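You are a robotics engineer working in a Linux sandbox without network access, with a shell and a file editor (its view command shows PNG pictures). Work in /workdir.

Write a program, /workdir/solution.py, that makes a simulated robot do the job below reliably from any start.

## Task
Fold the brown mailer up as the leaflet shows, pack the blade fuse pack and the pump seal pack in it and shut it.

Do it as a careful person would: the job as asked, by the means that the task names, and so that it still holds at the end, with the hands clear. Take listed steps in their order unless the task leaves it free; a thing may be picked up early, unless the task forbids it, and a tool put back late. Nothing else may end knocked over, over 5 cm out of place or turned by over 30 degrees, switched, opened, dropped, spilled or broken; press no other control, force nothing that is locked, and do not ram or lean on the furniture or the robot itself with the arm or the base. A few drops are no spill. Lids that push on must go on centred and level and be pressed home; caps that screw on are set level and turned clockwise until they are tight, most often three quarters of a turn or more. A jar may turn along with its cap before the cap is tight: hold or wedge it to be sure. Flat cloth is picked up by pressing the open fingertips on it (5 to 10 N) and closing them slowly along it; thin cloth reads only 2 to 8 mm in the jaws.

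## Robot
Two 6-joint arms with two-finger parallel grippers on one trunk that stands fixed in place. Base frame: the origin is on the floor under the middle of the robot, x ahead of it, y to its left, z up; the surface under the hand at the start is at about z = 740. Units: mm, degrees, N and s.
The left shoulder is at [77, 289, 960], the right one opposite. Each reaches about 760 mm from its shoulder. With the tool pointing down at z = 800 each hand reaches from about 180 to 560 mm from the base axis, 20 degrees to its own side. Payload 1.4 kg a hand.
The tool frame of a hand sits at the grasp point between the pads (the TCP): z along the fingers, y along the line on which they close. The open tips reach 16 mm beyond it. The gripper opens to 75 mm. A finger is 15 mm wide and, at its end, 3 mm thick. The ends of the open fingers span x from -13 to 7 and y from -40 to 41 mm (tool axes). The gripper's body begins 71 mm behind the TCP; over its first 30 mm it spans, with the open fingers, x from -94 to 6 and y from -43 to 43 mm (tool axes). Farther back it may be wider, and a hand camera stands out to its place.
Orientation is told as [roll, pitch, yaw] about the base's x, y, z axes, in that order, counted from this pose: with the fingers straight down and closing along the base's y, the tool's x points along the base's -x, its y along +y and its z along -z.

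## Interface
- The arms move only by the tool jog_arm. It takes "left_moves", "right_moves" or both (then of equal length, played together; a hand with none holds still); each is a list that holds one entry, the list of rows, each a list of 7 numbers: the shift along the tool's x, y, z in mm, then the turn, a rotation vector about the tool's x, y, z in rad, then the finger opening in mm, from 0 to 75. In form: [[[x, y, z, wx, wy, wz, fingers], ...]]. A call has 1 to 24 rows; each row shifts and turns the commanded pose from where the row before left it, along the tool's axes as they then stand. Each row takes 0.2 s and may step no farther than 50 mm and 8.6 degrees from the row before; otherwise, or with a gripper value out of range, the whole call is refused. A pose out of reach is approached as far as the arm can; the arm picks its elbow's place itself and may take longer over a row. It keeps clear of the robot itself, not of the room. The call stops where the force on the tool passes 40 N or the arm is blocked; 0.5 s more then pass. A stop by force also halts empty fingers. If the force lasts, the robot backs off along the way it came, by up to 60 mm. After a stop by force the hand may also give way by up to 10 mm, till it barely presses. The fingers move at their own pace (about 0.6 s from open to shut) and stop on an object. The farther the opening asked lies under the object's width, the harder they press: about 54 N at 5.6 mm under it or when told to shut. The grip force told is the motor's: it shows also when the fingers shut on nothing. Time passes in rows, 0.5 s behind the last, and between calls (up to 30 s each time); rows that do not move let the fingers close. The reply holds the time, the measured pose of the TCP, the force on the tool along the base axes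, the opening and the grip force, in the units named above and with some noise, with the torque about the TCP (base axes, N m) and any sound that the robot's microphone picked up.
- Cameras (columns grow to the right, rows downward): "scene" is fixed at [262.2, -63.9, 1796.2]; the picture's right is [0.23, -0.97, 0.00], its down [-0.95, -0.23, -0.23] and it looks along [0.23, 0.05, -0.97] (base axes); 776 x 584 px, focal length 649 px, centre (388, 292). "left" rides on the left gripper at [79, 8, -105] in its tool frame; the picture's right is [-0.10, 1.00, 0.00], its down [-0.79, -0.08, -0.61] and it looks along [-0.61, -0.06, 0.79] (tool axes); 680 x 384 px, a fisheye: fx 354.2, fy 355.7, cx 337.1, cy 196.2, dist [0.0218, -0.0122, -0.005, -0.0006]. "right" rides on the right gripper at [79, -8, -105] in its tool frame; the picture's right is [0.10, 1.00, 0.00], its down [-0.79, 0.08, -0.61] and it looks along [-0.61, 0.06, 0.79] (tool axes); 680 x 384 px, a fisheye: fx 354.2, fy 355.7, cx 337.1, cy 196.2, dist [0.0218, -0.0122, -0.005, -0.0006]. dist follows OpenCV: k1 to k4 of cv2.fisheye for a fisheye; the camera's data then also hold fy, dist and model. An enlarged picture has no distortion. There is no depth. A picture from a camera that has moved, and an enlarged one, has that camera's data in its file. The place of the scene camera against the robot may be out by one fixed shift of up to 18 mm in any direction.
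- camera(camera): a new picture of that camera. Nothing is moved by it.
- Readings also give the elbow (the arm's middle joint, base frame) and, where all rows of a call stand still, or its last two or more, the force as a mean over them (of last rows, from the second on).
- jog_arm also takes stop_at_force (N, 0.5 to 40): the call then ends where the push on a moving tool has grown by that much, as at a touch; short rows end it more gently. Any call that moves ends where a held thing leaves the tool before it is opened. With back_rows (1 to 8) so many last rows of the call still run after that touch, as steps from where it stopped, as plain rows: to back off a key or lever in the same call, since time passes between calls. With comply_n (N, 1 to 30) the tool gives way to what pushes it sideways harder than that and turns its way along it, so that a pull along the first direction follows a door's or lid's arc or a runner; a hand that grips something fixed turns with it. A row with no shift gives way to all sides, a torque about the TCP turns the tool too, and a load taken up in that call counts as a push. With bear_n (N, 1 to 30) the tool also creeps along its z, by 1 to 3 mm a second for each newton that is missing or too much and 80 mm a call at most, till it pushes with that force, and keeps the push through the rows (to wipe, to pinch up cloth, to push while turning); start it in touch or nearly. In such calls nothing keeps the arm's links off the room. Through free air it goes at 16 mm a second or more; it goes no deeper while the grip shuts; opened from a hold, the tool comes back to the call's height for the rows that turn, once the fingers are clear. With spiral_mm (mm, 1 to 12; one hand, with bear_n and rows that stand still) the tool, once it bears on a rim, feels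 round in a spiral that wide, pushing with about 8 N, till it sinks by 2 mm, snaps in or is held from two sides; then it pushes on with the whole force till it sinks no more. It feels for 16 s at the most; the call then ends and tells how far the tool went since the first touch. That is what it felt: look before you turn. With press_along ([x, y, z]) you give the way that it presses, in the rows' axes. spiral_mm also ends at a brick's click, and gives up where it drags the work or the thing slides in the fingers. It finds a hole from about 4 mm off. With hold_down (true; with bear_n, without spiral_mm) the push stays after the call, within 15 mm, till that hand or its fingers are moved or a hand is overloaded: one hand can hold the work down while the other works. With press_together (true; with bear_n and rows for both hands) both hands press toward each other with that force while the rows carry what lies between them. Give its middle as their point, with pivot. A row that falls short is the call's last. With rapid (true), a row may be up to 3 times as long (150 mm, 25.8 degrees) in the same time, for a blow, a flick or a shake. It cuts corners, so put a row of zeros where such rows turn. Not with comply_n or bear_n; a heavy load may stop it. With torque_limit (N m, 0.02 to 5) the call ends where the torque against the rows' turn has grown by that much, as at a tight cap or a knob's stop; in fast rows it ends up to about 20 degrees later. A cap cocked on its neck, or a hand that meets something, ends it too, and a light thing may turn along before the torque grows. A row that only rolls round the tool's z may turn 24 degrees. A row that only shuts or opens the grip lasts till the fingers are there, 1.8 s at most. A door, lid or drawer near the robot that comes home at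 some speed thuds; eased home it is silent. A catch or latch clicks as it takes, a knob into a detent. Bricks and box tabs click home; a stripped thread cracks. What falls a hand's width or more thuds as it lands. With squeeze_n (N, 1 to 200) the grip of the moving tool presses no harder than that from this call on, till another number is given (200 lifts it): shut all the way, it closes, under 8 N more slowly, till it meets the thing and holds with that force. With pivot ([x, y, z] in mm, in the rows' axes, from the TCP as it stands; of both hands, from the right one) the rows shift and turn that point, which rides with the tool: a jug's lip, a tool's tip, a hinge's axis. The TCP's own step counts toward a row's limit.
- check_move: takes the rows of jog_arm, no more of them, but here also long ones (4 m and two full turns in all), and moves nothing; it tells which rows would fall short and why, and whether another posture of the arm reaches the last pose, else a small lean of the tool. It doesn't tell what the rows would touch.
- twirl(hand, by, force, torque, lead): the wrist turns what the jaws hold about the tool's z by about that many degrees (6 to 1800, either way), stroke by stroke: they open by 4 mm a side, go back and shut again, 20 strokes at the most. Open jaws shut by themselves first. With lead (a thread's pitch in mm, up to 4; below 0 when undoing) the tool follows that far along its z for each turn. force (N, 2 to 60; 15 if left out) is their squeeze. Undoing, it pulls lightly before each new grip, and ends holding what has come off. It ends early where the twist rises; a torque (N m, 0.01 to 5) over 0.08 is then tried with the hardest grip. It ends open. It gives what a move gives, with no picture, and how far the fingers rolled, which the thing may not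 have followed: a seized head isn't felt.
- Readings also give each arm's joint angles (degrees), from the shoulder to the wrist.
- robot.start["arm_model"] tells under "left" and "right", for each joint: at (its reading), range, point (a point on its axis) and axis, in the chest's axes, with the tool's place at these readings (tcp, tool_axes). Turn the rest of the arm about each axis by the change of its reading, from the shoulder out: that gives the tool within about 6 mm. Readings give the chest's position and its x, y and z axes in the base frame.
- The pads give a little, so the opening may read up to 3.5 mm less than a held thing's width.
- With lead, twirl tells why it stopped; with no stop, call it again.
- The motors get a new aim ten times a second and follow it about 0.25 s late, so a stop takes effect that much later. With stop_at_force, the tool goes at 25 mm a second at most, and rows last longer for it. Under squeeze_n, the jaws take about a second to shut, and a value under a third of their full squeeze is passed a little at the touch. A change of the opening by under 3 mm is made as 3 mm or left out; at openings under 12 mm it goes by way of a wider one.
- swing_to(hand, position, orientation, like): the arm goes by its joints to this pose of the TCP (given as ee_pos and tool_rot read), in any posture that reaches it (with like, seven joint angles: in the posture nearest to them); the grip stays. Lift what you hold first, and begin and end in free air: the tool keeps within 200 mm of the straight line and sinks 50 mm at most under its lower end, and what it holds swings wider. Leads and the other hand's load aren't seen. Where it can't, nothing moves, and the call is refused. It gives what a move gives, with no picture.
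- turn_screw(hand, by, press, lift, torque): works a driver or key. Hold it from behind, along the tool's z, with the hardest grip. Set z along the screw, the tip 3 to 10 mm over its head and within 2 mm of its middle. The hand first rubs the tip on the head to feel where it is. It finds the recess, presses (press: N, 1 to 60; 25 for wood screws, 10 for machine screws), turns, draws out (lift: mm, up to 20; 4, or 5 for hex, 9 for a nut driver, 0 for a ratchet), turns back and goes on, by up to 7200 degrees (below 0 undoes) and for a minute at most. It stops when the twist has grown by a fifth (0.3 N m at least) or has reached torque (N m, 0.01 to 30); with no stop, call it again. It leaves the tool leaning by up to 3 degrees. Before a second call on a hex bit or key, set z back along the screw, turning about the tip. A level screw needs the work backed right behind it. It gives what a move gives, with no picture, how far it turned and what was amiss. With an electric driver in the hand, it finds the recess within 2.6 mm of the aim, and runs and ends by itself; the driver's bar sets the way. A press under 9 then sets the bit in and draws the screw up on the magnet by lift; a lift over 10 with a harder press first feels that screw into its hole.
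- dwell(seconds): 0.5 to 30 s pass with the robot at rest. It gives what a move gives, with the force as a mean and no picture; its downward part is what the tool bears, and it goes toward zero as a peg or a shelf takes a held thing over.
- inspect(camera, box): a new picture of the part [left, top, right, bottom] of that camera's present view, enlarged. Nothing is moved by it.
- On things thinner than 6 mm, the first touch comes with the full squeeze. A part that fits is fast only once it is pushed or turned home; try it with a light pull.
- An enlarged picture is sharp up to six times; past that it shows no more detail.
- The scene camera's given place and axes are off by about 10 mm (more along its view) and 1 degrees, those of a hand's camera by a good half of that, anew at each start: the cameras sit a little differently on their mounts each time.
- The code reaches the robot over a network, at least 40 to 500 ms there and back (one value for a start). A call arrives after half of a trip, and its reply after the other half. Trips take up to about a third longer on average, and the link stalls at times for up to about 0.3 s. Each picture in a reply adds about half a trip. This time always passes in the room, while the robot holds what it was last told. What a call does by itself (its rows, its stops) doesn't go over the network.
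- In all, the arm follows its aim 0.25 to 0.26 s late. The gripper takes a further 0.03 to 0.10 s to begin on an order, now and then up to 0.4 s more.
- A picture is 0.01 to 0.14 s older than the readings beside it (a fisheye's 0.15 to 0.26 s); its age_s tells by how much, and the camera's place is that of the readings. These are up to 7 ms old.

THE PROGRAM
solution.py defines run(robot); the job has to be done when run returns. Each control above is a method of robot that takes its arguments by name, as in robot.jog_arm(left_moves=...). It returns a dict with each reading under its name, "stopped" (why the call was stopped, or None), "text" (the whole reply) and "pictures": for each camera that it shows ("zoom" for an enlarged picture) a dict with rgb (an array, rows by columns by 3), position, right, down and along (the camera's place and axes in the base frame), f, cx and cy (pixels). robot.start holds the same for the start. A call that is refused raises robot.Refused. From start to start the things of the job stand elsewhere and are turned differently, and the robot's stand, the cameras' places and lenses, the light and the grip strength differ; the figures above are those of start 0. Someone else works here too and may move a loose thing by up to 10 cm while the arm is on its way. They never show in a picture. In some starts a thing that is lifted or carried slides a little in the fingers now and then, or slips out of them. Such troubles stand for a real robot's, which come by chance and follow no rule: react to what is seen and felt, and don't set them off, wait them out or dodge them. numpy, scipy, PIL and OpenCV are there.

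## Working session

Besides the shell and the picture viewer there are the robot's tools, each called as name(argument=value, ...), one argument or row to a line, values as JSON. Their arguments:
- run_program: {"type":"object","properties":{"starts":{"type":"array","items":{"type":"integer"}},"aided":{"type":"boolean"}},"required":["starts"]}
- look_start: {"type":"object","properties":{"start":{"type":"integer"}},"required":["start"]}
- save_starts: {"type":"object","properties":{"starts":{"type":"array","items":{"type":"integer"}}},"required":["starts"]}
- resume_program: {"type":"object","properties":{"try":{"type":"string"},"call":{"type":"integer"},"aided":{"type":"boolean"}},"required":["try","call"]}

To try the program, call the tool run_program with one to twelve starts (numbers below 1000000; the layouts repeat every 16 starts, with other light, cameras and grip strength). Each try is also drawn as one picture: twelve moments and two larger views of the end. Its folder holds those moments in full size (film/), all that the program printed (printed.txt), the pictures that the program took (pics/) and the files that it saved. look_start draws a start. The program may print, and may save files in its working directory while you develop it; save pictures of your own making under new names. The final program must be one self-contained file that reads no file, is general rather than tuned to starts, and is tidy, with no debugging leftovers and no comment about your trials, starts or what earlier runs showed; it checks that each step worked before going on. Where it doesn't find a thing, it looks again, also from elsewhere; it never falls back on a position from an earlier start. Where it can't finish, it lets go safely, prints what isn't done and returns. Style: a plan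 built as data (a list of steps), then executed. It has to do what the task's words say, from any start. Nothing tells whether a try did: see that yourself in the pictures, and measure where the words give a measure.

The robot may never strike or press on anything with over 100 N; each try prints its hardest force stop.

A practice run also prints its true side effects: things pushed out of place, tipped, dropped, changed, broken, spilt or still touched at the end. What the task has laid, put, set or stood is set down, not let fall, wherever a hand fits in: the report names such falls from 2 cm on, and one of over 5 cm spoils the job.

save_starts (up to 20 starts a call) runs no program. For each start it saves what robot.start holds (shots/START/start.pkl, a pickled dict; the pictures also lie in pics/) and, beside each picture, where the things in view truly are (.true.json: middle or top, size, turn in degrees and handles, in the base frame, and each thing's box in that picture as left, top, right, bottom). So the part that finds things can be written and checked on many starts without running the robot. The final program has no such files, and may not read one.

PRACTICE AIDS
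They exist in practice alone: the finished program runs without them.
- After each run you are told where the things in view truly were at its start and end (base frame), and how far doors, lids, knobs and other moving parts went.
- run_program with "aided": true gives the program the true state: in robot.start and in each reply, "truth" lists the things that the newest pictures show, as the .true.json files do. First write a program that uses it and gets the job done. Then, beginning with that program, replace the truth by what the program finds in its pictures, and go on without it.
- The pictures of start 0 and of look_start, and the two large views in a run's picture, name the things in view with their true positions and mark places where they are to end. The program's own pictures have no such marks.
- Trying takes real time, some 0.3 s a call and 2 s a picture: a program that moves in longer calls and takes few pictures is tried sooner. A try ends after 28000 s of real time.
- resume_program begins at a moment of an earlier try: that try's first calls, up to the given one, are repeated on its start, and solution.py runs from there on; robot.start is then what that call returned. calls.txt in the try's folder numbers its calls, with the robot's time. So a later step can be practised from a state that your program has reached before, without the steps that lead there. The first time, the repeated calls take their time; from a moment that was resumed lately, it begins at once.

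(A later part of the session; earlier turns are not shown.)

```bash
cd /workdir/dev && wc -l *.py && cat p1_geom.py p2_arm.py p3_mailer.py
```

```text
  103 arm.py
   13 core.py
  103 dbg.py
   76 exp.py
   34 fake.py
   42 flatfit.py
   28 kin.py
   44 model.py
   13 mont.py
   57 p1_geom.py
  247 p2_arm.py
   77 p3_mailer.py
  103 p4_vision.py
  159 p5_base.py
    7 x1.py
   23 x2.py
   25 x3.py
   11 x4.py
   27 x5.py
   15 x6.py
   16 xs.py
 1223 total
"""Fold a flat mailer into a box, pack two small packs in it and shut it, with two soft arms.

Work is planned in the mailer's frame: u along the box to the right, v toward the lid, w up, from the
middle of its floor. Moves are written for the right hand and mirrored for the left one.
"""
import cv2
import numpy as np
from scipy.optimize import least_squares
from scipy.spatial.transform import Rotation

TABLE = 740.0
UP = np.array([0.0, 0.0, 1.0])
SIDE = {'left': -1, 'right': 1}
OTHER = {'left': 'right', 'right': 'left'}


class Failed(Exception):
    """A step did not work."""


# ---------------------------------------------------------------- geometry

def vec(*parts):
    return np.array(parts, float)


def unit(v):
    return np.asarray(v, float) / np.linalg.norm(v)


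def rot(v):
    return Rotation.from_rotvec(v).as_matrix()


def rotvec(R):
    return Rotation.from_matrix(R).as_rotvec()


def rotz(degrees):
    return rot(UP * np.radians(degrees))


def cos(degrees):
    return np.cos(np.radians(degrees))


def sin(degrees):
    return np.sin(np.radians(degrees))


def attitude(side, roll, out=0.0, forward=0.0):
    """Tool axes in the mailer's frame. The tool points down; at roll 0 it closes along u with its camera
    toward the robot, at roll 90 along v with its camera outward. It then leans outward and toward the robot."""
    down = np.array([[0.0, -1, 0], [-1, 0, 0], [0, 0, -1]])
    R = rot(np.radians([forward, out, 0])) @ rotz(roll) @ down
    return np.diag([side, 1, 1]) @ R @ np.diag([1, side, 1])


# ---------------------------------------------------------------- the arms

LIMITS = np.array([[-148, 173], [-88, 118], [2, 175], [-88, 88], [2, 178], [-118, 118]], float)
UPPER_ARM, FOREARM, WRIST_LINK, ELBOW_BEND = 264.0, 252.2, 74.0, np.radians(13.75)
WRIST = vec(-44, 0, -166)
STIFFNESS = np.radians([80, 80, 80, 10, 10, 10])    # N m per degree
FRICTION = vec(0.33, 1.25, 0.85, 0.9, 0.65, 0.6)    # degrees by which a moving joint trails its command
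DROOP = vec(0, -0.08, -0.2, 0.05, 0, 0)
SAG = vec(0, 0.06, 0.1, 0.25, 0.3, 0)               # degrees per N m that the readings do not show
SLACK = vec(0.2, 0.04, 0, 0.02, 0.08, 0.07)
ROW_TIME = 0.2
CHEST = 170, 875                                    # the robot's chest fills what is behind this x and under this z
HULL = np.array([(0, 0, 16)] + [(x, y, z) for x, half, z in ((6, 60, -50), (-94, 45, -60), (100, 22, -98), (100, 22, -125),
                                                             (-44, 35, -170)) for y in (-half, half)], float)


def forward_kinematics(side, q):
    """TCP, tool axes, and each joint's axis and a point on it."""
    q1, q2, q3, q4, q5, q6 = np.radians(q)
    out = vec(np.cos(q1), side * np.sin(q1), 0)
    across = vec(-out[1], out[0], 0)

    def way(a):
        return out * np.sin(a) + UP * np.cos(a)

    foot = vec(60, -300 * side, 960)
    shoulder = foot + 20 * out
    elbow = shoulder + UPPER_ARM * way(q2)
    knuckle = elbow + FOREARM * way(q2 + q3 - ELBOW_BEND)
    link, normal = way(q2 + q3 + q4), way(q2 + q3 + q4 - np.pi / 2)
    wrist = knuckle + WRIST_LINK * link
    z = link * np.sin(q5) + side * across * np.cos(q5)
    x = -normal * np.cos(q6) - side * np.cross(z, normal) * np.sin(q6)
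    R = np.c_[x, np.cross(z, x), z]
    axes = np.array([side * UP, across, across, across, -side * normal, side * z])
    return wrist - R @ WRIST, R, axes, np.array([foot, shoulder, elbow, knuckle, wrist, wrist])


def inverse_kinematics(side, p, R):
    """Joint angles, and their least margin to a limit in degrees (below zero: out of reach)."""
    v = p + R @ WRIST - vec(60, -300 * side, 960)
    out = unit([v[0], v[1], 0])
    z = R[:, 2]
    a = np.arctan2(z @ out, z[2]) % (2 * np.pi)
    link, normal = out * np.sin(a) + UP * np.cos(a), UP * np.sin(a) - out * np.cos(a)
    q5 = np.arctan2(z @ link, side * z @ np.cross(UP, out))
    q6 = np.arctan2(-side * R[:, 0] @ np.cross(z, normal), -R[:, 0] @ normal)
    w = v - 20 * out - WRIST_LINK * link
    reach = np.hypot(w @ out, w[2])
    bend = np.arccos(np.clip((reach ** 2 - UPPER_ARM ** 2 - FOREARM ** 2) / (2 * UPPER_ARM * FOREARM), -1, 1))
    q2 = np.arctan2(w @ out, w[2]) % (2 * np.pi)
    q2 -= np.arctan2(FOREARM * np.sin(bend), UPPER_ARM + FOREARM * np.cos(bend))
    q3 = bend + ELBOW_BEND
    q = np.degrees([side * np.arctan2(v[1], v[0]), q2, q3, a - q2 - q3, q5, q6])
    return q, min((q - LIMITS[:, 0]).min(), (LIMITS[:, 1] - q).min(), (505 - reach) / 2)


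def levers(side, q, point):
    """Joint torques in N m for each newton along the base's axes at a point of the tool."""
    p, R, axes, origins = forward_kinematics(side, q)
    return np.cross(axes, (p + R @ point - origins) / 1000)


def weight_torques(side, q):
    p, R, axes, at = forward_kinematics(side, q)
    masses = ((1.2, (at[1] + at[2]) / 2, 2), (1.0, (at[2] + at[3]) / 2, 3), (0.45, at[3], 3), (0.4, at[4], 4),
              (0.75, p + R @ vec(-44, 0, -90), 6))
    torques = np.zeros(6)
    for mass, centre, joints in masses:
        torques[:joints] -= 9.81 * mass * np.cross(axes, (centre - at) / 1000)[:joints, 2]
    return torques


class Aim:
    """Where a fingertip is to be in the base frame, and the force it is to exert there.
    finger: -1 or 1 for the tip on that side of the tool's y, 0 for the middle between the tips."""

    def __init__(self, tip, R, gap, finger=0, push=(0, 0, 0), pace=150.0):
        self.tip, self.R, self.gap, self.finger, self.pace = np.array(tip, float), R, gap, finger, pace
        self.push = np.array(push, float)

    @property
    def point(self):
        return vec(1, self.finger * self.gap / 2, 16)

    @property
    def tcp(self):
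        return self.tip - self.R @ self.point

    def margin(self, side):
        """How freely the arm takes this pose: below zero it meets a joint's limit or the robot's chest."""
        hull = self.tcp + HULL @ self.R.T
        clear = np.maximum(hull[:, 0] - CHEST[0], hull[:, 2] - CHEST[1]).min()
        q, slack = inverse_kinematics(side, self.tcp, self.R)
        return min(slack, q[4] - 12, clear / 3)

    def by_finger(self, finger):
        shift = self.R[:, 1] * (finger - self.finger) * self.gap / 2
        return Aim(self.tip + shift, self.R, self.gap, finger, self.push, self.pace)

    def rows_to(self, goal):
        start = self.by_finger(goal.finger)
        step = goal.pace * ROW_TIME
        turn = np.linalg.norm(rotvec(start.R.T @ goal.R))
        load = np.linalg.norm((goal.push - start.push) * vec(1, 1, 0.3))
        return int(np.ceil(max(1, np.linalg.norm(goal.tip - start.tip) / step, turn / min(0.13, step / 70), load / 1.2,
                               abs(goal.gap - start.gap) / 20 * abs(goal.finger))))

    def toward(self, goal, rows):
        start = self.by_finger(goal.finger)
        turn = rotvec(start.R.T @ goal.R)
        for t in np.arange(1, rows + 1) / rows:
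            yield Aim(start.tip + t * (goal.tip - start.tip), start.R @ rot(t * turn),
                      start.gap + t * (goal.gap - start.gap), goal.finger,
                      start.push + t * (goal.push - start.push), goal.pace)


class Hand:
    """One arm, with what is known of the difference between its readings and its true pose."""

    def __init__(self, name, reply):
        self.name, self.side = name, SIDE[name]
        self.offset, self.sag, self.slack, self.heading = np.zeros(6), SAG, SLACK, np.zeros(6)
        self.read(reply)
        self.opening = float(min(75, self.width))
        self.command = self.reading
        self.aim = self.here()
        place, axes = camera_pose(reply['pictures'][name])
        p, R = self.reading
        self.lens = self.mount = R.T @ (place - p), rot(rotvec(R.T @ axes))

    def read(self, reply):
        R = Rotation.from_euler('xyz', reply[self.name + '_tool_rot'], degrees=True).as_matrix()
        self.reading = np.array(reply[self.name + '_ee_pos'], float), R @ np.diag([-1.0, 1, -1])
        self.q = inverse_kinematics(self.side, *self.reading)[0]
        self.width = reply[self.name + '_finger_gap']

    def flex(self, q, heading):
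        return self.offset + self.sag * weight_torques(self.side, q) - self.slack * heading

    def pose(self):
        return forward_kinematics(self.side, self.q + self.flex(self.q, self.heading))[:2]

    def here(self, finger=0):
        p, R = self.pose()
        return Aim(p + R @ vec(1, 0, 16), R, self.opening).by_finger(finger)

    def camera(self):
        p, R = self.pose()
        return p + R @ self.lens[0], R @ self.lens[1]

    def felt(self):
        """The force that the fingertip exerts, from how far the joints give way."""
        lag = inverse_kinematics(self.side, *self.command)[0] - self.q - DROOP - FRICTION * self.heading
        J = levers(self.side, self.q, self.aim.point) / (STIFFNESS * FRICTION)[:, None]
        return np.linalg.lstsq(J, lag / FRICTION, rcond=None)[0]

    def commands(self, aims):
        """For each aim the pose to command: ahead of it by the joints' friction and by their give under its push."""
        before = inverse_kinematics(self.side, self.aim.tcp, self.aim.R)[0]
        load = levers(self.side, before, self.aim.point) @ self.aim.push
        heading, opening = self.heading, self.opening
        for k, aim in enumerate(aims):
            q = inverse_kinematics(self.side, aim.tcp, aim.R)[0]
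            torque = levers(self.side, q, aim.point) @ aim.push
            travel = q - (before if k else self.q + self.flex(self.q, heading))
            heading = np.where(np.abs(torque - load) > 0.03, np.sign(torque - load), heading)
            heading = np.where(np.abs(travel) > (0.015 if k else 0.12), np.sign(travel), heading)
            before, load = q, torque
            q = q - self.flex(q, heading) + DROOP + FRICTION * heading + torque / STIFFNESS
            final = aims[-1].gap
            if abs(aim.gap - opening) >= 3 and (aim.gap == final or abs(aim.gap - final) >= 3):
                opening = float(aim.gap)
            yield forward_kinematics(self.side, q)[:2], aim, heading, opening


def jog_rows(start, goal, opening, count):
    (p0, R0), (p1, R1) = start, goal
    shift, turn = R0.T @ (p1 - p0) / count, rotvec(R0.T @ R1) / count
    return [[*map(float, rot(-k * turn) @ shift), *map(float, turn), opening] for k in range(count)]


def jog_count(start, goal):
    (p0, R0), (p1, R1) = start, goal
    return int(np.ceil(max(np.linalg.norm(p1 - p0) / 48, np.linalg.norm(rotvec(R0.T @ R1)) / 0.145, 1)))


class Rig:
    """Both arms and the cameras."""

    def __init__(self, robot):
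        self.robot = robot
        self.hands = {name: Hand(name, robot.start) for name in SIDE}
        self.heard = ''

    def take(self, reply):
        for hand in self.hands.values():
            hand.read(reply)
        self.heard += reply['text']
        return reply

    def move(self, paths, **options):
        """Lead each hand through its list of aims, both in step. False if the robot stopped on the way."""
        aims = {name: [self.hands[name].aim] for name in paths}
        for k in range(max(map(len, paths.values()))):
            goals = {name: path[min(k, len(path) - 1)] for name, path in paths.items()}
            rows = max(aims[name][-1].rows_to(goal) for name, goal in goals.items())
            for name, goal in goals.items():
                aims[name] += aims[name][-1].toward(goal, rows)
        steps = list(zip(*[self.hands[name].commands(aims[name][1:]) for name in paths]))
        hands = [self.hands[name] for name in paths]
        while steps:
            rows = {hand.name: [] for hand in hands}
            while steps:
                count = max(jog_count(hand.command, step[0]) for hand, step in zip(hands, steps[0]))
                if len(rows[hands[0].name]) + count > 24:
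                    break
                for hand, step in zip(hands, steps.pop(0)):
                    rows[hand.name] += jog_rows(hand.command, step[0], step[3], count)
                    hand.command, hand.aim, hand.heading, hand.opening = step
            reply = self.take(self.robot.jog_arm(**{name + '_moves': [r] for name, r in rows.items()}, **options))
            if reply['stopped'] or 'out of reach' in reply['text']:
                for hand in hands:
                    if reply['stopped'] or f'{hand.name} hand out of reach' in reply['text']:
                        self.restart(hand, reply)
                return False
        return True

    def restart(self, hand, reply):
        """Go on from where the hand is, after a move that did not run as commanded."""
        hand.command = hand.reading
        if not reply['stopped']:
            try:
                self.take(self.robot.swing_to(hand=hand.name, position=reply[hand.name + '_ee_pos'],
                                              orientation=reply[hand.name + '_tool_rot'],
                                              like=reply[hand.name + '_joint angles']))
            except self.robot.Refused:
                pass
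        hand.aim = hand.here()

    def wait(self, seconds):
        self.take(self.robot.dwell(seconds=seconds))

    def picture(self, camera):
        return self.robot.camera(camera=camera)['pictures'][camera]



# ---------------------------------------------------------------- the mailer

CARD = 2.7


def mirrored(outline):
    return [(-u, v) for u, v in outline[::-1]]


def symmetric(half):
    return half + mirrored(half)


def lay_out_panels():
    """name: (parent, a point on the crease, the crease's axis, the outline when flat)."""
    ear = [(95, 59.6), (143.5, 59.6), (147.6, 63.8), (147.6, 101.3), (122.8, 115.5), (95, 117.4)]
    panels = {
        'floor': (None, None, None, symmetric([(98.3, -56.5), (98.3, 56.5)])),
        'front': ('floor', (0, -56.5), (-1, 0), symmetric(
            [(0, -108.7), (5.7, -110.2), (9.5, -114.2), (11.5, -119.5), (95.8, -119.5), (95.8, -56.5)])[:-1]),
        'back': ('floor', (0, 56.5), (1, 0), symmetric([(95.8, 56.5), (95.8, 120)])),
        'lid': ('back', (0, 119.6), (1, 0), symmetric([(87.8, 119.6), (87.8, 229.2)])),
        'tuck': ('lid', (0, 229.2), (1, 0), symmetric(
            [(82.2, 229.2), (82.2, 263.6), (80.8, 270.5), (75.5, 278.4), (68.5, 282.9), (61.5, 284.4)])),
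    }
    flaps = (
        ('front ear', 'front', 95, [(u, -v) for u, v in ear[::-1]]),
        ('back ear', 'back', 95, ear),
        ('wing', 'lid', 86.8, [(86.8, 121.8), (96.2, 123), (104, 126.2), (113.2, 132.5), (123, 142.2), (132.4, 154.2),
                               (140.8, 168), (140.8, 202.8), (86.8, 222.4)]),
        ('outer', 'floor', 98.3, [(98.3, -56.7), (104.5, -58.2), (162.3, -58.2), (162.3, 58.2), (104.5, 58.2),
                                  (98.3, 56.7)]),
        ('top', 'outer', 161.3, [(161.3, -54), (168.1, -54), (168.1, 54), (161.3, 54)]),
        ('inner', 'top', 168.1, [(168.1, -53.8), (229.7, -50.8), (229.7, -41), (232.6, -38.4), (232.6, -20.8),
                                 (229.7, -18), (229.7, 18), (232.6, 20.8), (232.6, 38.4), (229.7, 41), (229.7, 50.8),
                                 (168.1, 53.8)]),
    )
    for name, side in SIDE.items():
        for flap, parent, crease, outline in flaps:
            panels[f'{name} {flap}'] = (parent if parent in panels else f'{name} {parent}', (crease * side, 0),
                                        (0, -side), outline if side > 0 else mirrored(outline))
    return panels


PANELS = lay_out_panels()


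def panel_frames(angles):
    """For each panel the turn and shift that take it from the flat blank to where these crease angles put it."""
    frames = {'floor': (np.eye(3), np.zeros(3))}
    for name, (parent, point, axis, _) in PANELS.items():
        if parent:
            R, t = frames[parent]
            fold, crease = rot(np.radians(angles.get(name, 0)) * vec(*axis, 0)), vec(*point, CARD / 2)
            frames[name] = R @ fold, t + R @ (crease - fold @ crease)
    return frames


# ---------------------------------------------------------------- cameras

def camera_pose(picture):
    return np.array(picture['position'], float), np.c_[picture['right'], picture['down'], picture['along']]


def project(picture, points):
    """Pixels of points given in the camera's frame."""
    x, y, z = np.moveaxis(points, -1, 0)
    if picture.get('model') == 'fisheye':
        radius = np.hypot(x, y) + 1e-9
        angle = np.arctan2(radius, z)
        scale = angle * np.polyval([*picture['dist'][::-1], 1], np.minimum(angle, 1.3) ** 2) / radius
    else:
        scale = 1 / np.maximum(z, 1e-3)
    return np.stack([picture['cx'] + picture['f'] * x * scale,
                     picture['cy'] + picture.get('fy', picture['f']) * y * scale], -1)
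```

```bash
cd /workdir/dev && cat p4_vision.py p5_base.py dbg.py xs.py mk.sh fake.py
```

```text
# ---------------------------------------------------------------- seeing the flat blank

def flat_rim():
    """Points on the outline of the flat blank, and the outward direction at each."""
    outlines = [np.float32(panel[3]) for panel in PANELS.values()]
    points, normals = [], []
    for outline in outlines:
        for a, b in zip(outline, np.roll(outline, -1, 0)):
            length = np.linalg.norm(b - a)
            out, count = vec(b[1] - a[1], a[0] - b[0]) / length, int(np.ceil(length / 5))
            for t in (np.arange(count) + 0.5) / count if length > 4 else ():
                p = a + (b - a) * t
                if all(cv2.pointPolygonTest(other, tuple(map(float, p + out * d)), False) < 0
                       for other in outlines for d in (2, 5, 9)):
                    points.append([*p, CARD])
                    normals.append([*out, 0])
    return np.array(points), np.array(normals)


RIM, RIM_OUT = flat_rim()


def fit_flat(picture, place, axes):
    """Refine a camera's pose in the mailer's frame on the flat blank's outline; also the count of points that fit."""
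    image = cv2.GaussianBlur(picture['rgb'].astype('f'), (0, 0), 0.7)
    brown, light = image[..., 0] - image[..., 2], image.mean(2)
    for reach in (45, 30, 18, 10, 6, 4, 3):
        seen = project(picture, (RIM - place) @ axes)
        along = project(picture, (RIM + np.cross(UP, RIM_OUT) - place) @ axes) - seen
        out = np.c_[-along[:, 1], along[:, 0]] / np.linalg.norm(along, axis=1, keepdims=True)
        steps = np.arange(-reach - 5, reach + 5.1, 0.5)
        x, y = np.moveaxis((seen[:, None] + steps[:, None] * out[:, None]).astype('f'), -1, 0)
        colour, lit = cv2.remap(brown, x, y, 1, borderValue=np.nan), cv2.remap(light, x, y, 1) > 70
        drop = np.nan_to_num((colour[:, 8:-12] - colour[:, 12:-8]) * lit[:, 20:] * lit[:, :-20])
        steps = steps[10:-10]
        best = np.argmax(drop * (1 - 0.3 * np.abs(steps) / reach), 1)
        found = np.flatnonzero((drop[np.arange(len(best)), best] > 10) & (best > 0) & (best < len(steps) - 1))
        if len(found) < 30:
            return place, axes, 0
        a, b, c = (drop[found, best[found] + k] for k in (-1, 0, 1))
        shift = steps[best[found]] + 0.25 * np.clip((a - c) / (a - 2 * b + c - 1e-6), -1, 1)
        edge = seen[found] + out[found] * shift[:, None]

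        def misfit(z):
            moved = project(picture, (RIM[found] - place - z[:3]) @ rot(z[3:] / 150) @ axes)
            return np.r_[((moved - edge) * out[found]).sum(1), z * 0.01 * reach]

        fit = least_squares(misfit, np.zeros(6), loss='cauchy', f_scale=reach / 5)
        place, axes = place + fit.x[:3], rot(fit.x[3:] / 150) @ axes
    errors = np.abs(fit.fun[:-6])
    return place, axes, int((errors < 1).sum()) if np.median(errors) < 0.4 else 0


def finger_tips(images, count):
    """Pixels of the fingertips: the tops of what is dark in all of these pictures."""
    left, top, zoom = 170, 90, 4
    light = np.max([image.mean(2) for image in images], 0)[top:230, left:520].astype('f')
    light = cv2.resize(cv2.GaussianBlur(light, (0, 0), 0.6), None, fx=zoom, fy=zoom, interpolation=cv2.INTER_CUBIC)
    level = cv2.threshold(np.clip(light, 0, 255).astype(np.uint8), 0, 255, cv2.THRESH_OTSU)[0]
    _, labels, stats, _ = cv2.connectedComponentsWithStats((light < level).astype(np.uint8))
    tips = []
    for label in 1 + np.argsort(-stats[1:, 4])[:count]:
        y, x = np.nonzero(labels == label)
        end = (y >= y.min() + zoom) & (y <= y.min() + 3 * zoom)
        tips.append([(x[end].mean() + 0.5) / zoom - 0.5 + left, (y.min() + 0.5) / zoom - 0.5 + top])
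    return np.array(sorted(tips))


def calibrate(hands, views, tips, origin, yaw):
    """Fit each arm's joint errors and camera mount, and the blank's pose, to views of the blank.
    views: for each hand a list of (joint angles, heading, camera place and axes in the blank's frame)."""
    corners = np.array([[6.5, -39, 16], [6.5, 39, 16], [6.5, 0, 16]])
    spread = np.r_[1, 1.5, 1.5, 2.5, 2, 3, [8] * 3, [0.5] * 3, 0.08, 0.12, 0.3, 0.5, 0.08]
    usual = np.array([np.r_[np.zeros(6), hand.mount[0], np.zeros(3), SAG[1:5], SLACK[0]] for hand in hands])
    tip = vec(1, 0, 16)

    def adopt(z):
        for hand, x in zip(hands, z[3:].reshape(len(hands), -1)):
            hand.offset, hand.lens = x[:6], (x[6:9], rot(np.radians(x[9:12])) @ hand.mount[1])
            hand.sag, hand.slack = np.r_[0, x[12:16], 0], np.r_[x[16], SLACK[1:]]

    def misfit(z):
        adopt(z)
        M, errors = rotz(z[2]), []
        for hand in hands:
            for q, heading, place, axes in views[hand.name]:
                p, R = forward_kinematics(hand.side, q + hand.flex(q, heading))[:2]
                seen = M @ axes @ hand.lens[1].T
                errors += [p + R @ tip - vec(*z[:2], TABLE) - M @ place - seen @ (tip - hand.lens[0]),
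                           3 * np.degrees(rotvec(R @ seen.T))]
        for hand in hands:
            picture, pixels = tips[hand.name]
            errors.append(2 * (project(picture, (corners - hand.lens[0]) @ hand.lens[1]) - pixels).ravel())
        return np.concatenate(errors + [(0.5 * (z[3:].reshape(usual.shape) - usual) / spread).ravel()])

    fit = least_squares(misfit, np.r_[origin[:2], yaw, usual.ravel()], loss='soft_l1', f_scale=1.5)
    adopt(fit.x)
    for hand in hands:
        hand.aim = hand.here()
    error = np.sqrt(np.mean(fit.fun[:6 * sum(map(len, views.values()))] ** 2))
    return vec(*fit.x[:2], TABLE), fit.x[2], error


# ---------------------------------------------------------------- moves in the mailer's frame

class Way:
    """A hand's path in the mailer's frame, given as for the right hand. What a waypoint omits stays as it was."""

    def __init__(self, job, name):
        self.name, self.hand, self.aims = name, job.rig.hands[name], []
        self.origin, self.M = job.origin, rotz(job.yaw)
        self.flip = vec(self.hand.side, 1, 1)

    def local(self, aim):
        return self.flip * (self.M.T @ (aim.tip - self.origin))

    def tip(self, finger=None):
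        """Where the fingertip has really got to."""
        return self.local(self.hand.here(self.hand.aim.finger if finger is None else finger * self.hand.side))

    def force(self):
        return self.flip * (self.M.T @ self.hand.felt())

    def settle(self):
        """Take the place where the fingertip rests as its aim."""
        self.hand.aim.tip = self.hand.here(self.hand.aim.finger).tip
        return self

    def arc(self, hinge, out, radius, angles, force=0.0, thrust=0.0, pace=None, lean=None, up=UP):
        """Swing the fingertip about a crease, pushing along the swing with force and toward the crease with thrust."""
        for k, angle in enumerate(angles):
            radial, ahead = cos(angle) * out + sin(angle) * up, cos(angle) * up - sin(angle) * out
            self.to(hinge + radius * radial, lean and lean(angle), push=force * ahead - thrust * radial, pace=pace)
        return self

    def to(self, tip=None, lean=None, gap=None, finger=None, push=None, pace=None, by=(0, 0, 0)):
        last = self.aims[-1] if self.aims else self.hand.aim
        last = last.by_finger(last.finger if finger is None else finger * self.hand.side)
        tip = (self.local(last) if tip is None else np.array(tip, float)) + by
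        self.aims.append(Aim(self.origin + self.M @ (self.flip * tip),
                             last.R if lean is None else self.M @ attitude(self.hand.side, *lean),
                             last.gap if gap is None else gap, last.finger,
                             last.push if push is None else self.M @ (self.flip * push), pace or last.pace))
        return self


FAST, STEADY, SLOW, CREEP = 200, 60, 25, 10    # mm/s
NONE = (0, 0, 0)
SURVEY = (    # fingertip, lean and opening for the views that calibrate an arm
    ((60, -20, 110), (0, 0, 0), 75), ((30, 10, 70), (-78, 11, 0), 75), ((130, 60, 70), (-25, 42, 8), 75),
    ((150, -10, 60), (78, 45, 0), 0), ((100, -60, 60), (62, 20, 26), 0), ((70, 60, 80), (0, 9, 38), 0),
    ((30, 20, 60), (125, 35, 5), 0), ((60, 40, 90), (22, 11, -11), 75))


class Bench:
    """The hands, what is known of the mailer, and the moves that many steps share."""

    def __init__(self, robot):
        self.rig = Rig(robot)
        self.origin, self.yaw, self.angles = None, None, {}

    def way(self, name):
        return Way(self, name)

    def run(self, *ways, **options):
        paths = {way.name: way.aims for way in ways}
        for way in ways:
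            way.aims = []
        return self.rig.move(paths, **options)

    def park(self, *names):
        paths = {}
        for name in names:
            hand = self.rig.hands[name]
            above = vec(*hand.aim.tip[:2], max(hand.aim.tip[2], TABLE + 150))
            paths[name] = [Aim(above, hand.aim.R, hand.aim.gap, hand.aim.finger, pace=FAST),
                           Aim((280, -430 * hand.side, TABLE + 185), rotz(-90 - 25 * hand.side) @ attitude(hand.side, 0),
                               hand.aim.gap, pace=FAST)]
        self.rig.move(paths)

    def survey(self):
        """Look at the flat blank from many sides with each hand, and calibrate the arms on it."""
        views, tips = {}, {}
        M = rotz(self.yaw)
        for name, hand in self.rig.hands.items():
            self.park(OTHER[name])
            views[name], images = [], {0: [], 75: []}
            for tip, lean, gap in SURVEY:
                aim = Aim(self.origin + rotz(-90) @ (vec(hand.side, 1, 1) * tip), rotz(-90) @ attitude(hand.side, *lean),
                          gap, pace=FAST)
                shifts = [Aim(aim.tip + (dx, -hand.side * dy, 0), aim.R, gap, pace=FAST)
                          for dx, dy in ((0, 0), (30, 0), (-30, 0), (0, 50), (60, 0), (-50, 50), (60, 60), (100, 30))]
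                aim = next((shifted for shifted in shifts if shifted.margin(hand.side) > 7), None)
                if aim is None:
                    continue
                self.rig.move({name: [aim] * 4})
                picture = self.rig.picture(name)
                place, axes = hand.camera()
                place, axes, count = fit_flat(picture, M.T @ (place - self.origin), M.T @ axes)
                images[gap].append(picture.pop('rgb'))
                if count > 80:
                    views[name].append((hand.q, hand.heading, place, axes))
            tips[name] = picture, np.r_[finger_tips(images[75], 2), finger_tips(images[0], 1)]
        self.origin, self.yaw, error = calibrate(list(self.rig.hands.values()), views, tips, self.origin, self.yaw)
        print('survey', [len(v) for v in views.values()], round(error, 2))

    def press(self, way, spot, lean, force=22, gap=0, finger=0, height=50):
        """Set a fingertip down on the card and bear on it."""
        spot = vec(*spot, 0)
        way.to(spot + UP * height, lean, gap, finger, NONE, FAST).to(spot + UP * 10, pace=STEADY).to(spot, pace=SLOW)
        self.run(way)
        self.run(way.to(way.tip() - UP * 2, push=-UP * force))

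    def hook(self, way, edge, out, lean, gap=60, finger=1):
        """Set an open finger on the table beside a flat edge and draw its pad against that edge."""
        way.to(edge + 4 * out + UP * 50, lean, gap, finger, NONE, FAST).to(by=UP * -42, pace=STEADY)
        self.run(way.to(by=UP * -9, pace=CREEP))
        table = way.tip()[2]
        for force in (3, 5, 7):
            self.run(way.to(edge + UP * (table - 3), push=-force * out))
            if (way.tip() - edge) @ out < -0.5:
                break
        return way.settle().tip()

    def release(self, way, height=60):
        way.to(way.tip(), push=-UP * 2).to(by=UP * 8, push=NONE, pace=SLOW).to(by=UP * (height - 8), pace=FAST)
        self.run(way)

    def drag(self, origin, yaw):
        """Slide the flat blank to this pose under a fingertip of each hand."""
        force, ways = 8, [self.way(name) for name in SIDE]
        middle = rotz(-self.yaw) @ (vec(390, 0, TABLE) - self.origin)
        middle *= min(1, 45 / np.linalg.norm(middle))
        spots = {name: middle + rotz((yaw - self.yaw) / 2) @ vec(75 * side, 0, CARD) for name, side in SIDE.items()}
        for way in ways:
            way.to(way.flip * spots[way.name] + UP * 70, None, 0, 0, NONE, FAST)
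            way.aims[-1].R = rotz(-90) @ attitude(way.hand.side, 80, 25, 12)
            way.to(by=UP * -62, pace=STEADY).to(by=UP * -11, pace=SLOW)
        self.run(*ways)
        self.run(*[way.to(way.tip() - UP * 2, push=-UP * force) for way in ways])
        spots = {way.name: way.flip * way.tip() - UP * 2 for way in ways}
        paths = {name: [] for name in SIDE}
        for t in np.linspace(0, 1, 9)[1:]:
            middle = self.origin + (origin - self.origin) * vec(min(1, 2 * t), t, 0)
            for name, path in paths.items():
                last = path[-1] if path else self.rig.hands[name].aim
                tip = middle + rotz(self.yaw + t * (yaw - self.yaw)) @ spots[name]
                path.append(Aim(tip, last.R, 0, 0, force * (0.4 * unit(tip - last.tip) - UP), STEADY))
        self.rig.move(paths)
        for _ in range(3):
            aims = {}
            for name, hand in self.rig.hands.items():
                short = (paths[name][-1].tip - hand.here().tip) * vec(1, 1, 0)
                aims[name] = [Aim(hand.aim.tip + short, hand.aim.R, 0, 0, hand.aim.push, SLOW)]
            self.rig.move(aims)
        self.origin, self.yaw = origin, yaw
        ways = [self.way(name) for name in SIDE]
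        for way in ways:
            way.to(way.tip() - UP * 2, push=-UP * force).to(push=NONE).to(by=UP * 10, pace=SLOW).to(by=UP * 70, pace=FAST)
        self.run(*ways)


# ======================= development only
import pickle, base64, sys
np.set_printoptions(precision=1, suppress=True, linewidth=200)
TN = {'front wall': 'front', 'back wall': 'back', 'tuck flap': 'tuck', 'lid': 'lid'}
for _n in SIDE:
    TN.update({f'{_n} front ear': f'{_n} front ear', f'{_n} back ear': f'{_n} back ear', f'{_n} outer wall': f'{_n} outer',
               f'{_n} wall top': f'{_n} top', f'{_n} inner wall': f'{_n} inner', f'{_n} lid wing': f'{_n} wing'})
def short(n): return {'front': 'F', 'back': 'B', 'lid': 'lid', 'tuck': 'tk'}.get(n) or (('e' + n.split()[1][0].upper()) if 'ear' in n else n.split()[1][0]) + n[0].upper()
class Spy:
    def __init__(s, robot, n=0):
        s._r, s.n, s.start, s.Refused, s.T, s.ang, s.seen = robot, n, robot.start, robot.Refused, {}, {}, []
        s.upd(robot.start)
    def upd(s, r):
        s.time = r.get('time', getattr(s, 'time', 0))
        if r.get('truth') is not None:
            s.seen = []
            for t in r['truth']:
                s.T[t['name']] = t
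                if 'now' in t and t['name'][13:] in TN: s.ang[TN[t['name'][13:]]] = t['now']; s.seen.append(TN[t['name'][13:]])
    def __getattr__(s, k):
        f = getattr(s._r, k)
        def g(**a):
            r = f(**a); s.n += 1; s.upd(r)
            if k != 'camera' and k != 'inspect':
                for l in r['text'].split('\n'):
                    if l and not l.startswith(('time', 'left_', 'right_', 'chest', 'left joints', 'right joints', 'stops so far')): print(f'  >>#{s.n}', l[:170])
            return r
        return g
def gripper_cloud(gap):
    P = []; L = []
    for z in (16, 12, 8, 4, 0, -5, -10, -15, -21, -28, -35, -42, -50, -56):
        t = np.interp(-z, [-16, 0, 15, 28, 42, 56], [2, 5, 9, 16, 26, 26]); x0 = np.interp(-z, [-16, 25, 40, 50], [-5, -43, -62, -94])
        for x in np.linspace(x0, 6.5, int((6.5 - x0) / 7) + 2):
            for s in (-1, 1):
                for y in (0, t): P.append([x, s * (gap / 2 + y), z]); L.append('tip' if z > -1 else 'finger')
    def box(x0, x1, y0, y1, z0, z1, name):
        for x in np.linspace(x0, x1, int((x1 - x0) / 11) + 2):
            for y in np.linspace(y0, y1, int((y1 - y0) / 11) + 2):
                for z in np.linspace(z0, z1, int((z1 - z0) / 11) + 2):
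                    if x in (x0, x1) or y in (y0, y1) or z in (z0, z1): P.append([x, y, z]); L.append(name)
    box(-94, 6, -43, 43, -85, -56, 'body'); box(77, 97, -12, 12, -125, -98, 'cam'); box(-15, 77, -5, 5, -127, -117, 'stalk')
    for z in np.linspace(-200, -85, 10):
        for a in np.arange(0, 360, 24): P.append([-44 + 31 * cos(a), 31 * sin(a), z]); L.append('wrist')
    return np.array(P), np.array(L)
_CL = {}
def cloud(aim):
    g = int(round(aim.gap / 3) * 3)
    if g not in _CL: _CL[g] = gripper_cloud(g)
    return aim.tcp + _CL[g][0] @ aim.R.T, _CL[g][1]
def check_aims(rig, paths):
    from scipy.spatial import cKDTree
    worst = {}
    def note(k, v, txt):
        if k not in worst or v < worst[k][0]: worst[k] = (v, txt)
    def cmd(n, a):
        q = inverse_kinematics(SIDE[n], a.tcp, a.R)[0]; p, R = forward_kinematics(SIDE[n], q + levers(SIDE[n], q, a.point) @ a.push / STIFFNESS)[:2]
        return Aim(p + R @ vec(1, 0, 16), R, a.gap)
    for k in range(max(map(len, paths.values()))):
        A = {n: (paths[n][min(k, len(paths[n]) - 1)] if n in paths else rig.hands[n].aim) for n in SIDE}
        for tag, B in (('', A), ('cmd', {n: cmd(n, a) for n, a in A.items()})):
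            C = {n: cloud(a) for n, a in B.items()}
            for n in paths:
                a = B[n]; q, m = inverse_kinematics(SIDE[n], a.tcp, a.R); P, L = C[n]
                if m < 3 or not 12 < q[4] < 165: note(n + ' ik', m, f'{tag} wp{k} q={q}')
                h = np.maximum(P[:, 0] - 163, P[:, 2] - 865); i = h.argmin()
                if h[i] < 6: note(n + ' chest', h[i], f'{tag} wp{k} {L[i]}')
                h = np.where(L == 'tip', 99, P[:, 2] - TABLE - (L != 'finger') * 4); i = h.argmin()
                if h[i] < 1 and not tag: note(n + ' table', h[i], f'wp{k} {L[i]}')
            d, j = cKDTree(C['left'][0]).query(C['right'][0]); d = d - 22 * (np.isin(C['right'][1], ('cam', 'stalk')) | np.isin(C['left'][1][j], ('cam', 'stalk'))); i = d.argmin()
            if d[i] < 14: note('hands', d[i], f"{tag} wp{k} R {C['right'][1][i]} L {C['left'][1][j[i]]}")
    for k, (v, txt) in worst.items(): print(f'  !! {sys._getframe(3).f_code.co_name}:{sys._getframe(3).f_lineno} {k} {v:.0f} {txt}')
_move = Rig.move
def _checked(s, paths, **o):
    check_aims(s, paths); return _move(s, paths, **o)
Rig.move = _checked
def begin(robot, cls):
    if STATE is None:
        J = cls(Spy(robot)); return J
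    d = pickle.loads(base64.b64decode(STATE)); J = cls.__new__(cls); J.__dict__.update(d['job'])
    J.rig = Rig.__new__(Rig); J.rig.heard = ''; J.rig.robot = Spy(robot, d['n']); J.rig.hands = {}
    S = J.rig.robot; S.T = {**d['T'], **S.T}; S.ang = {**d['ang'], **S.ang}
    for n, v in d['hands'].items():
        h = J.rig.hands[n] = Hand.__new__(Hand); h.__dict__.update(v); h.aim = Aim(**v['aim'])
    return J
def save(J, name):
    S = J.rig.robot
    d = dict(job={k: v for k, v in J.__dict__.items() if k != 'rig'}, n=S.n, T=S.T, ang=S.ang,
             hands={n: {**h.__dict__, 'aim': h.aim.__dict__} for n, h in J.rig.hands.items()})
    pickle.dump(d, open(f'ck_{name}.pkl', 'wb')); print('CK', name, 'call', S.n, f't={S.time:.0f}')
def true_frame(J):
    m = J.rig.robot.T['brown mailer']; J.origin, J.yaw = vec(*m['centre'][:2], TABLE), m['yaw']
def st(J, tag, hands='', pic=''):
    S = J.rig.robot; seen = set(S.seen)
    for c in pic.split(): J.rig.picture(c); seen |= set(S.seen)
    m = S.T.get('brown mailer'); out = ''
    for n in hands.split():
        w = J.way(n); out += f' {n[0]}{w.tip()} e{w.tip() - w.local(w.hand.aim)} f{w.force()} g{w.hand.width:.0f}'
    a = ' '.join(f"{short(n)}={S.ang[n]:.0f}" for n in PANELS if n in seen and abs(S.ang[n]) > 0.5)
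    M = '' if not m else f"M {m['centre'][0]:.0f} {m['centre'][1]:.0f} {m['yaw']:.0f}" + (f" tilt{m['tilt']}" if m['tilt'] else '')
    print(f'#{S.n} {tag} | {a} | {M} |{out}')
def ang(J, n): return J.rig.robot.ang.get(n, 0)
EDGE={0:225,1:200,2:265,3:295,4:165,5:275,6:170,7:335,8:250,9:265,10:175,11:145,12:230,13:180,14:145,15:225}
ST=[(402,-40),(437,-188),(451,-157),(467,-24),(360,-90),(414,-7),(321,-76),(473,-67),(468,72),(486,45),(333,-35),(297,18),(423,-52),(287,-42),(311,-129),(413,-31)]
def setup(J):
    true_frame(J); k=np.argmin(np.linalg.norm(np.array(ST)-J.origin[:2],axis=1)); J.survey(); m=J.rig.robot.T['brown mailer']; off=J.origin-vec(*m['centre'][:2],TABLE)
    J.drag(vec(max(365,EDGE[k]+60),0,TABLE)+off*vec(1,0,0),-90); st(J,'dragged','','left')
    if not globals().get('FAKE'): true_frame(J); J.origin+=off
    J.survey(); J.rig.picture('scene'); J.off=np.r_[J.origin[:2],J.yaw]-truth_pose(J); print(J.origin,J.yaw,J.off); save(J,'cal')
def truth_pose(J):
    T=J.rig.robot.T; m=T['brown mailer']; P=[((0,0),m['centre'][:2])]
    for n,p in (('front wall',(0,-56.5)),('back wall',(0,56.5)),('left outer wall',(-98.3,0)),('right outer wall',(98.3,0))):
        if TN[n] in J.rig.robot.seen: P.append((p,T['brown mailer '+n]['pivot'][:2]))
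    f=least_squares(lambda z:np.r_[np.ravel([z[:2]+rotz(z[2])[:2,:2]@a-b for a,b in P]),z[2]-m['yaw']],np.r_[m['centre'][:2],m['yaw']]); return f.x
def sync(J,cams='scene'):
    if globals().get('FAKE'): return
    for c in cams.split(): J.rig.picture(c)
    z=truth_pose(J)+J.off; J.origin=vec(*z[:2],TABLE); J.yaw=z[2]; J.angles=dict(J.rig.robot.ang)
#!/bin/bash
# mk.sh experiment.py [checkpoint.pkl]
cd /workdir; cat dev/p[0-9]_*.py dev/dbg.py dev/xs.py > solution.py
if [ -n "$2" ]; then echo "STATE='$(base64 -w0 $2)'" >> solution.py; else echo "STATE=None" >> solution.py; fi
cat $1 >> solution.py; python3 -m py_compile solution.py
"""kinematic dry run of solution.py: python3 dev/fake.py [start]"""
import sys,pickle,json,numpy as np,os
sys.path.insert(0,'/workdir'); os.makedirs('/tmp/fake',exist_ok=True); os.chdir('/tmp/fake')
import solution as S
from scipy.spatial.transform import Rotation as Rot
class Fake:
    class Refused(Exception): pass
    def __init__(s,n):
        s.start=pickle.load(open(f'/workdir/shots/{n}/start.pkl','rb')); s.start['truth']=json.load(open([f'/workdir/shots/{n}/pics/'+f for f in os.listdir(f'/workdir/shots/{n}/pics') if 'scene' in f and 'true' in f][0]))['things']
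        s.P={h:[np.array(s.start[h+'_ee_pos']),Rot.from_euler('xyz',s.start[h+'_tool_rot'],degrees=True).as_matrix()@np.diag([-1.,1,-1]),75] for h in S.SIDE}; s.t=0
        if S.STATE:
            d=pickle.loads(S.base64.b64decode(S.STATE)); s.start['truth']=None
            for h in S.SIDE: s.P[h]=[*d['hands'][h]['command'],d['hands'][h]['opening']]
    def reply(s):
        r=dict(text='',stopped=None,time=s.t)
        for h,(p,R,g) in s.P.items():
            r[h+'_ee_pos']=p; r[h+'_tool_rot']=Rot.from_matrix(R@np.diag([-1.,1,-1])).as_euler('xyz',degrees=True); r[h+'_finger_gap']=g
        return r
    def jog_arm(s,**k):
        for h in S.SIDE:
            for r in k.get(h+'_moves',[[]])[0]:
                assert np.linalg.norm(r[:3])<50 and np.linalg.norm(r[3:6])<.15 and 0<=r[6]<=75
                p,R,_=s.P[h]; s.P[h]=[p+R@r[:3],R@S.rot(r[3:6]),r[6]]
        s.t+=.7+.2*len((k.get('left_moves') or k.get('right_moves'))[0]); return s.reply()
    def dwell(s,seconds): s.t+=seconds; return s.reply()
    def camera(s,camera): return dict(pictures={camera:dict(s.start['pictures'][camera])})
S.FAKE=True
_here=S.Hand.here
def here(self,finger=0): return self.aim.by_finger(finger) if hasattr(self,"aim") else _here(self,finger)
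S.Hand.here=here
S.Bench.survey_=S.Bench.survey
if not os.environ.get('SURVEY'): S.Bench.survey=lambda s:None
else: S.calibrate=lambda h,v,t,o,y:(o,y,0); S.fit_flat=lambda p,a,b:(a,b,100); S.finger_tips=lambda i,c:np.zeros((c,2))
S.run(Fake(int(sys.argv[1]) if sys.argv[1:] else 12))
```

```bash
cd /workdir/dev && cat x2.py x3.py x5.py x6.py; ls ../runs/029_start14 ../runs/029_start14/film ../start0/pics
```

```text
import re
def probe(J,name,aims):
    h=J.rig.hands[name]; cur=h.command; rows=[]
    for a in aims: rows+=jog_rows(cur,(a.tcp,a.R),0.,1); cur=(a.tcp,a.R)
    for r in rows: r[6]=float(aims[0].gap)
    return J.rig.robot._r.check_move(**{name+'_moves':[rows]})['text']
def run(robot):
    J=begin(robot,Bench); J.park('left'); out=[]; M=rotz(-90); rs=np.random.RandomState(0)
    J.rig.move({'right':[Aim((400,-150,900),M@attitude(1,30,10,0),0)]})
    for k in range(110):
        lean=(rs.choice([0,45,90]),rs.choice([0,15,30,50]),rs.choice([-15,0,15,30,45])); y=rs.choice([60,0,-80,-160]); z=rs.choice([745,790,850]); R=M@attitude(1,*lean)
        x0=330-(R@(WRIST-[1,0,16]))[0]; aims=[Aim((x0-9*i,y,z),R,0) for i in range(24)]
        if inverse_kinematics(1,aims[0].tcp,R)[1]<2: continue
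        t=probe(J,'right',aims); out.append(('body',lean,[(a.tcp,a.R) for a in aims],t,None))
        if len(out)<3: print(t[:700])
    for j in range(6):
        L=Aim((380,20,790),M@attitude(-1,rs.choice([0,90]),rs.choice([0,25,45]),rs.choice([-15,0,15])),0); J.rig.move({'left':[Aim((380,150,880),L.R,0),L]})
        for k in range(14):
            lean=(rs.choice([0,90]),rs.choice([0,15,35]),rs.choice([-15,0,15])); R=M@attitude(1,*lean); x=rs.choice([320,380,430]); z=rs.choice([760,790,850,900])
            aims=[Aim((x,-170+10*i,z),R,0) for i in range(24)]
            out.append(('arm',lean,[(a.tcp,a.R) for a in aims],probe(J,'right',aims),J.rig.hands['left'].reading))
        J.rig.move({'left':[Aim((380,150,880),L.R,0)]})
    print(out[-1][3][:500]); pickle.dump(out,open('probe.pkl','wb'))
def stageA(J):
    H,W=J.way('left'),J.way('right'); out=vec(0,-1,0); hinge=vec(45,56.5,1.35)
    J.run(W.to((110,-100,120),(90,15,10),60,1,NONE,FAST))
    J.press(H,(45,102),(90,35,-12),24)
    p=J.hook(W,vec(45,-119.5,0),out,(90,0,8)); st(J,'hooked','right left','right'); c=vec(p[0],56.5,p[2]); r=56.5-p[1]
    J.run(W.arc(c,out,r,[0],0.7,3.5,10)); J.run(W.arc(c,out,r,(2,5,10,15,20,25,30,35,40),0.7,3.5,25)); st(J,'lift1','right')
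    J.run(W.arc(c,out,r,(30,20,12),0.5,2,STEADY).to(by=(0,-14,0),push=NONE)); st(J,'rest','right')
    J.run(W.to((45,-128,5),pace=STEADY)); st(J,'low','right')
    J.run(W.to((45,-119,5),push=(0,2.5,0),pace=SLOW)); st(J,'engaged','right','right')
    lean=lambda a:(90,15,8)
    for a,rr in ((10,175),(25,173),(45,169),(65,166),(85,164),(100,163)):
        W.arc(hinge,out,rr,[a-np.degrees(12*cos(min(a,90))/rr)],1.2,2.5*cos(min(a,90)),80)
    J.run(W); st(J,'lift2','right left')
    J.run(W.arc(hinge,out,150,[100],1.2,1,SLOW)); J.rig.wait(8); st(J,'deep','right','right')
    J.run(W.arc(hinge,out,150,[90,80,72],0.5,0,STEADY)); J.run(W.to(gap=0,push=NONE).to().to().to()); st(J,'pinched','right')
    crease=lambda a: hinge+113*vec(0,-cos(a),sin(a))
    def wall(a,b): return W.to(crease(a)+37*vec(0,-cos(b),sin(b)),(90,0,90-b),finger=0,pace=STEADY)
    J.run(wall(55,85)); st(J,'55','right'); J.run(H.to(H.tip(),push=-UP*2).to(by=(0,0,8),push=NONE,pace=SLOW).to((200,60,110),(90,35,0),pace=FAST))
    for a in (40,25,10,0): wall(a,90)
    J.run(W.to(push=(0,0,-2))); st(J,'down','right')
    wall(0,105); J.run(wall(0,115)); J.rig.wait(3); st(J,'115','right'); J.run(wall(0,80)); J.run(W.to(gap=40,push=NONE).to().to().to(by=UP*70,pace=STEADY)); st(J,'free','','right left scene')
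def run(robot):
    J=begin(robot,Bench)
    if not STATE: setup(J)
    stageA(J); save(J,'A')
def stageB(J,top=150,hold=20):
    H,W=J.way('left'),J.way('right'); back=vec(0,1,0); hinge=vec(100,56.5,1.35); b=J.angles.get('back',48)
    J.run(W.to(by=(60,-10,60),pace=FAST).to((210,0,150),(30,55,0),0,0),H.to((190,0,90),(90,43,0),64,0,NONE,FAST))
    J.press(H,(180,0),(90,43,0),24,gap=64)
    lean=lambda a:(max(0,(90-a)*.9),60,0)
    a=b-14; start=hinge+135*vec(0,cos(a),sin(a))
    J.run(W.to(start+(100,0,20),lean(b)).to(start,pace=STEADY)); st(J,'behind','right left','right')
    off=vec(0,7,0)
    for a in np.arange(b-5,top+.1,(top-b+5)/10):
        W.arc(hinge+off+(0,0,3*(a>110)),back,135,[a],1.4*np.clip((a-b+10)/60,0,1),0,STEADY,lean)
        if abs(a-95)<6: J.run(W); st(J,'mid','right','right')
    J.run(W); st(J,'top','right left','right'); J.rig.wait(hold); st(J,'held','right')
    for a in (130,110,90,70): W.arc(hinge+off,back,135,[a],max(0,(a-90)/60),0,STEADY,lean)
    J.run(W.to(by=(100,10,20),pace=FAST)); st(J,'B free','','right')
def stageF(J,top=148,hold=20):
    W=J.way('right'); out=vec(0,-1,0); hinge=vec(-30,-56.5,1.35); f=J.angles.get('front',63); lean=(90,20,5)
    def at(a): return hinge+48*vec(0,-cos(a),sin(a))+1.35*vec(0,-sin(a),-cos(a))+out*15*max(0,cos(a+5))
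    J.run(W.to((190,-60,150),(90,30,5),38,1,NONE,FAST).to(at(f-12)+(0,-6,70),lean).to(at(f-12)+(0,-6,0),pace=STEADY))
    for a in np.linspace(f,top,9):
        W.to(at(a),push=4*np.clip((a-f+10)/60,0,1)*vec(0,sin(a),cos(a)),pace=40)
        if abs(a-105)<5.5: J.run(W); st(J,'mid','right left','right')
    J.run(W); st(J,'top','right left','right'); J.rig.wait(hold); st(J,'held','right')
    for a in (130,110,90,75): W.to(at(a),push=4*max(0,(a-85)/65)*vec(0,sin(a),cos(a)))
    J.run(W.to(by=(0,-6,60),pace=STEADY).to((150,-60,140),pace=FAST)); st(J,'F free','','right')
def run(robot):
    J=begin(robot,Bench); J.off=vec(-9.2,-3.7,-.6); sync(J)
    stageB(J); save(J,'B'); stageF(J); J.release(J.way('left')); st(J,'end','','left scene'); save(J,'F')
def ear(J,name,wall,top=150,hold=20):
    W=J.way(name); s=-1 if wall=='front' else 1; t=J.angles.get(wall,84); out=vec(1,0,0)
    inward=vec(0,-s*sin(t),cos(t)); hinge=vec(95,56.5*s,1.35)+28*vec(0,s*cos(t),sin(t)); lean=lambda a:(90,43,s*np.interp(a,[0,90,150],[-8,0,15]))
    start=hinge+40*out-inward*18
    J.run(W.to(start+(75,0,60),lean(0),0,0,NONE,FAST).to(start+(30,0,0)).to(start,pace=STEADY))
    for a in np.linspace(0,top,11): W.arc(hinge,out,40,[a-8],1.3*min(1,a/20),0,40,lean,inward)
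    J.run(W); st(J,wall+' top',name,name); J.rig.wait(hold); st(J,'held',name)
    for a in (130,110,90,70): W.arc(hinge,out,40,[a-8],max(0,(a-90)/60),0,40,lean,inward)
    J.run(W.to(by=(70,0,40),pace=FAST)); st(J,'free','',name)
def run(robot):
    J=begin(robot,Bench); sync(J); J.angles.update(front=84,back=83)
    for name in ('right','left'):
        H=J.way(OTHER[name]); J.run(H.to((200,0,90),(90,43,0),64,0,NONE,FAST),J.way(name).to((210,-30,120),(90,43,0),0,0,NONE,FAST)); J.press(H,(180,0),(90,43,0),24,gap=64)
        ear(J,name,'back'); ear(J,name,'front'); J.release(H)
    J.run(*[J.way(n).to((150,0,130),(90,10,0),75,0,NONE,FAST) for n in SIDE]); st(J,'end','','left right'); save(J,'E')
../runs/029_start14:
calls.txt
ck_B.pkl
ck_F.pkl
film
film.png
pics
printed.txt
solution.py

../runs/029_start14/film:
00_165s.png
01_174s.png
02_184s.png
03_212s.png
04_225s.png
05_236s.png
06_237s.png
07_253s.png
08_279s.png
09_317s.png
10_325s.png
11_326s.png

../start0/pics:
000_left.json
000_left.png
000_right.json
000_right.png
000_scene.json
000_scene.png
```

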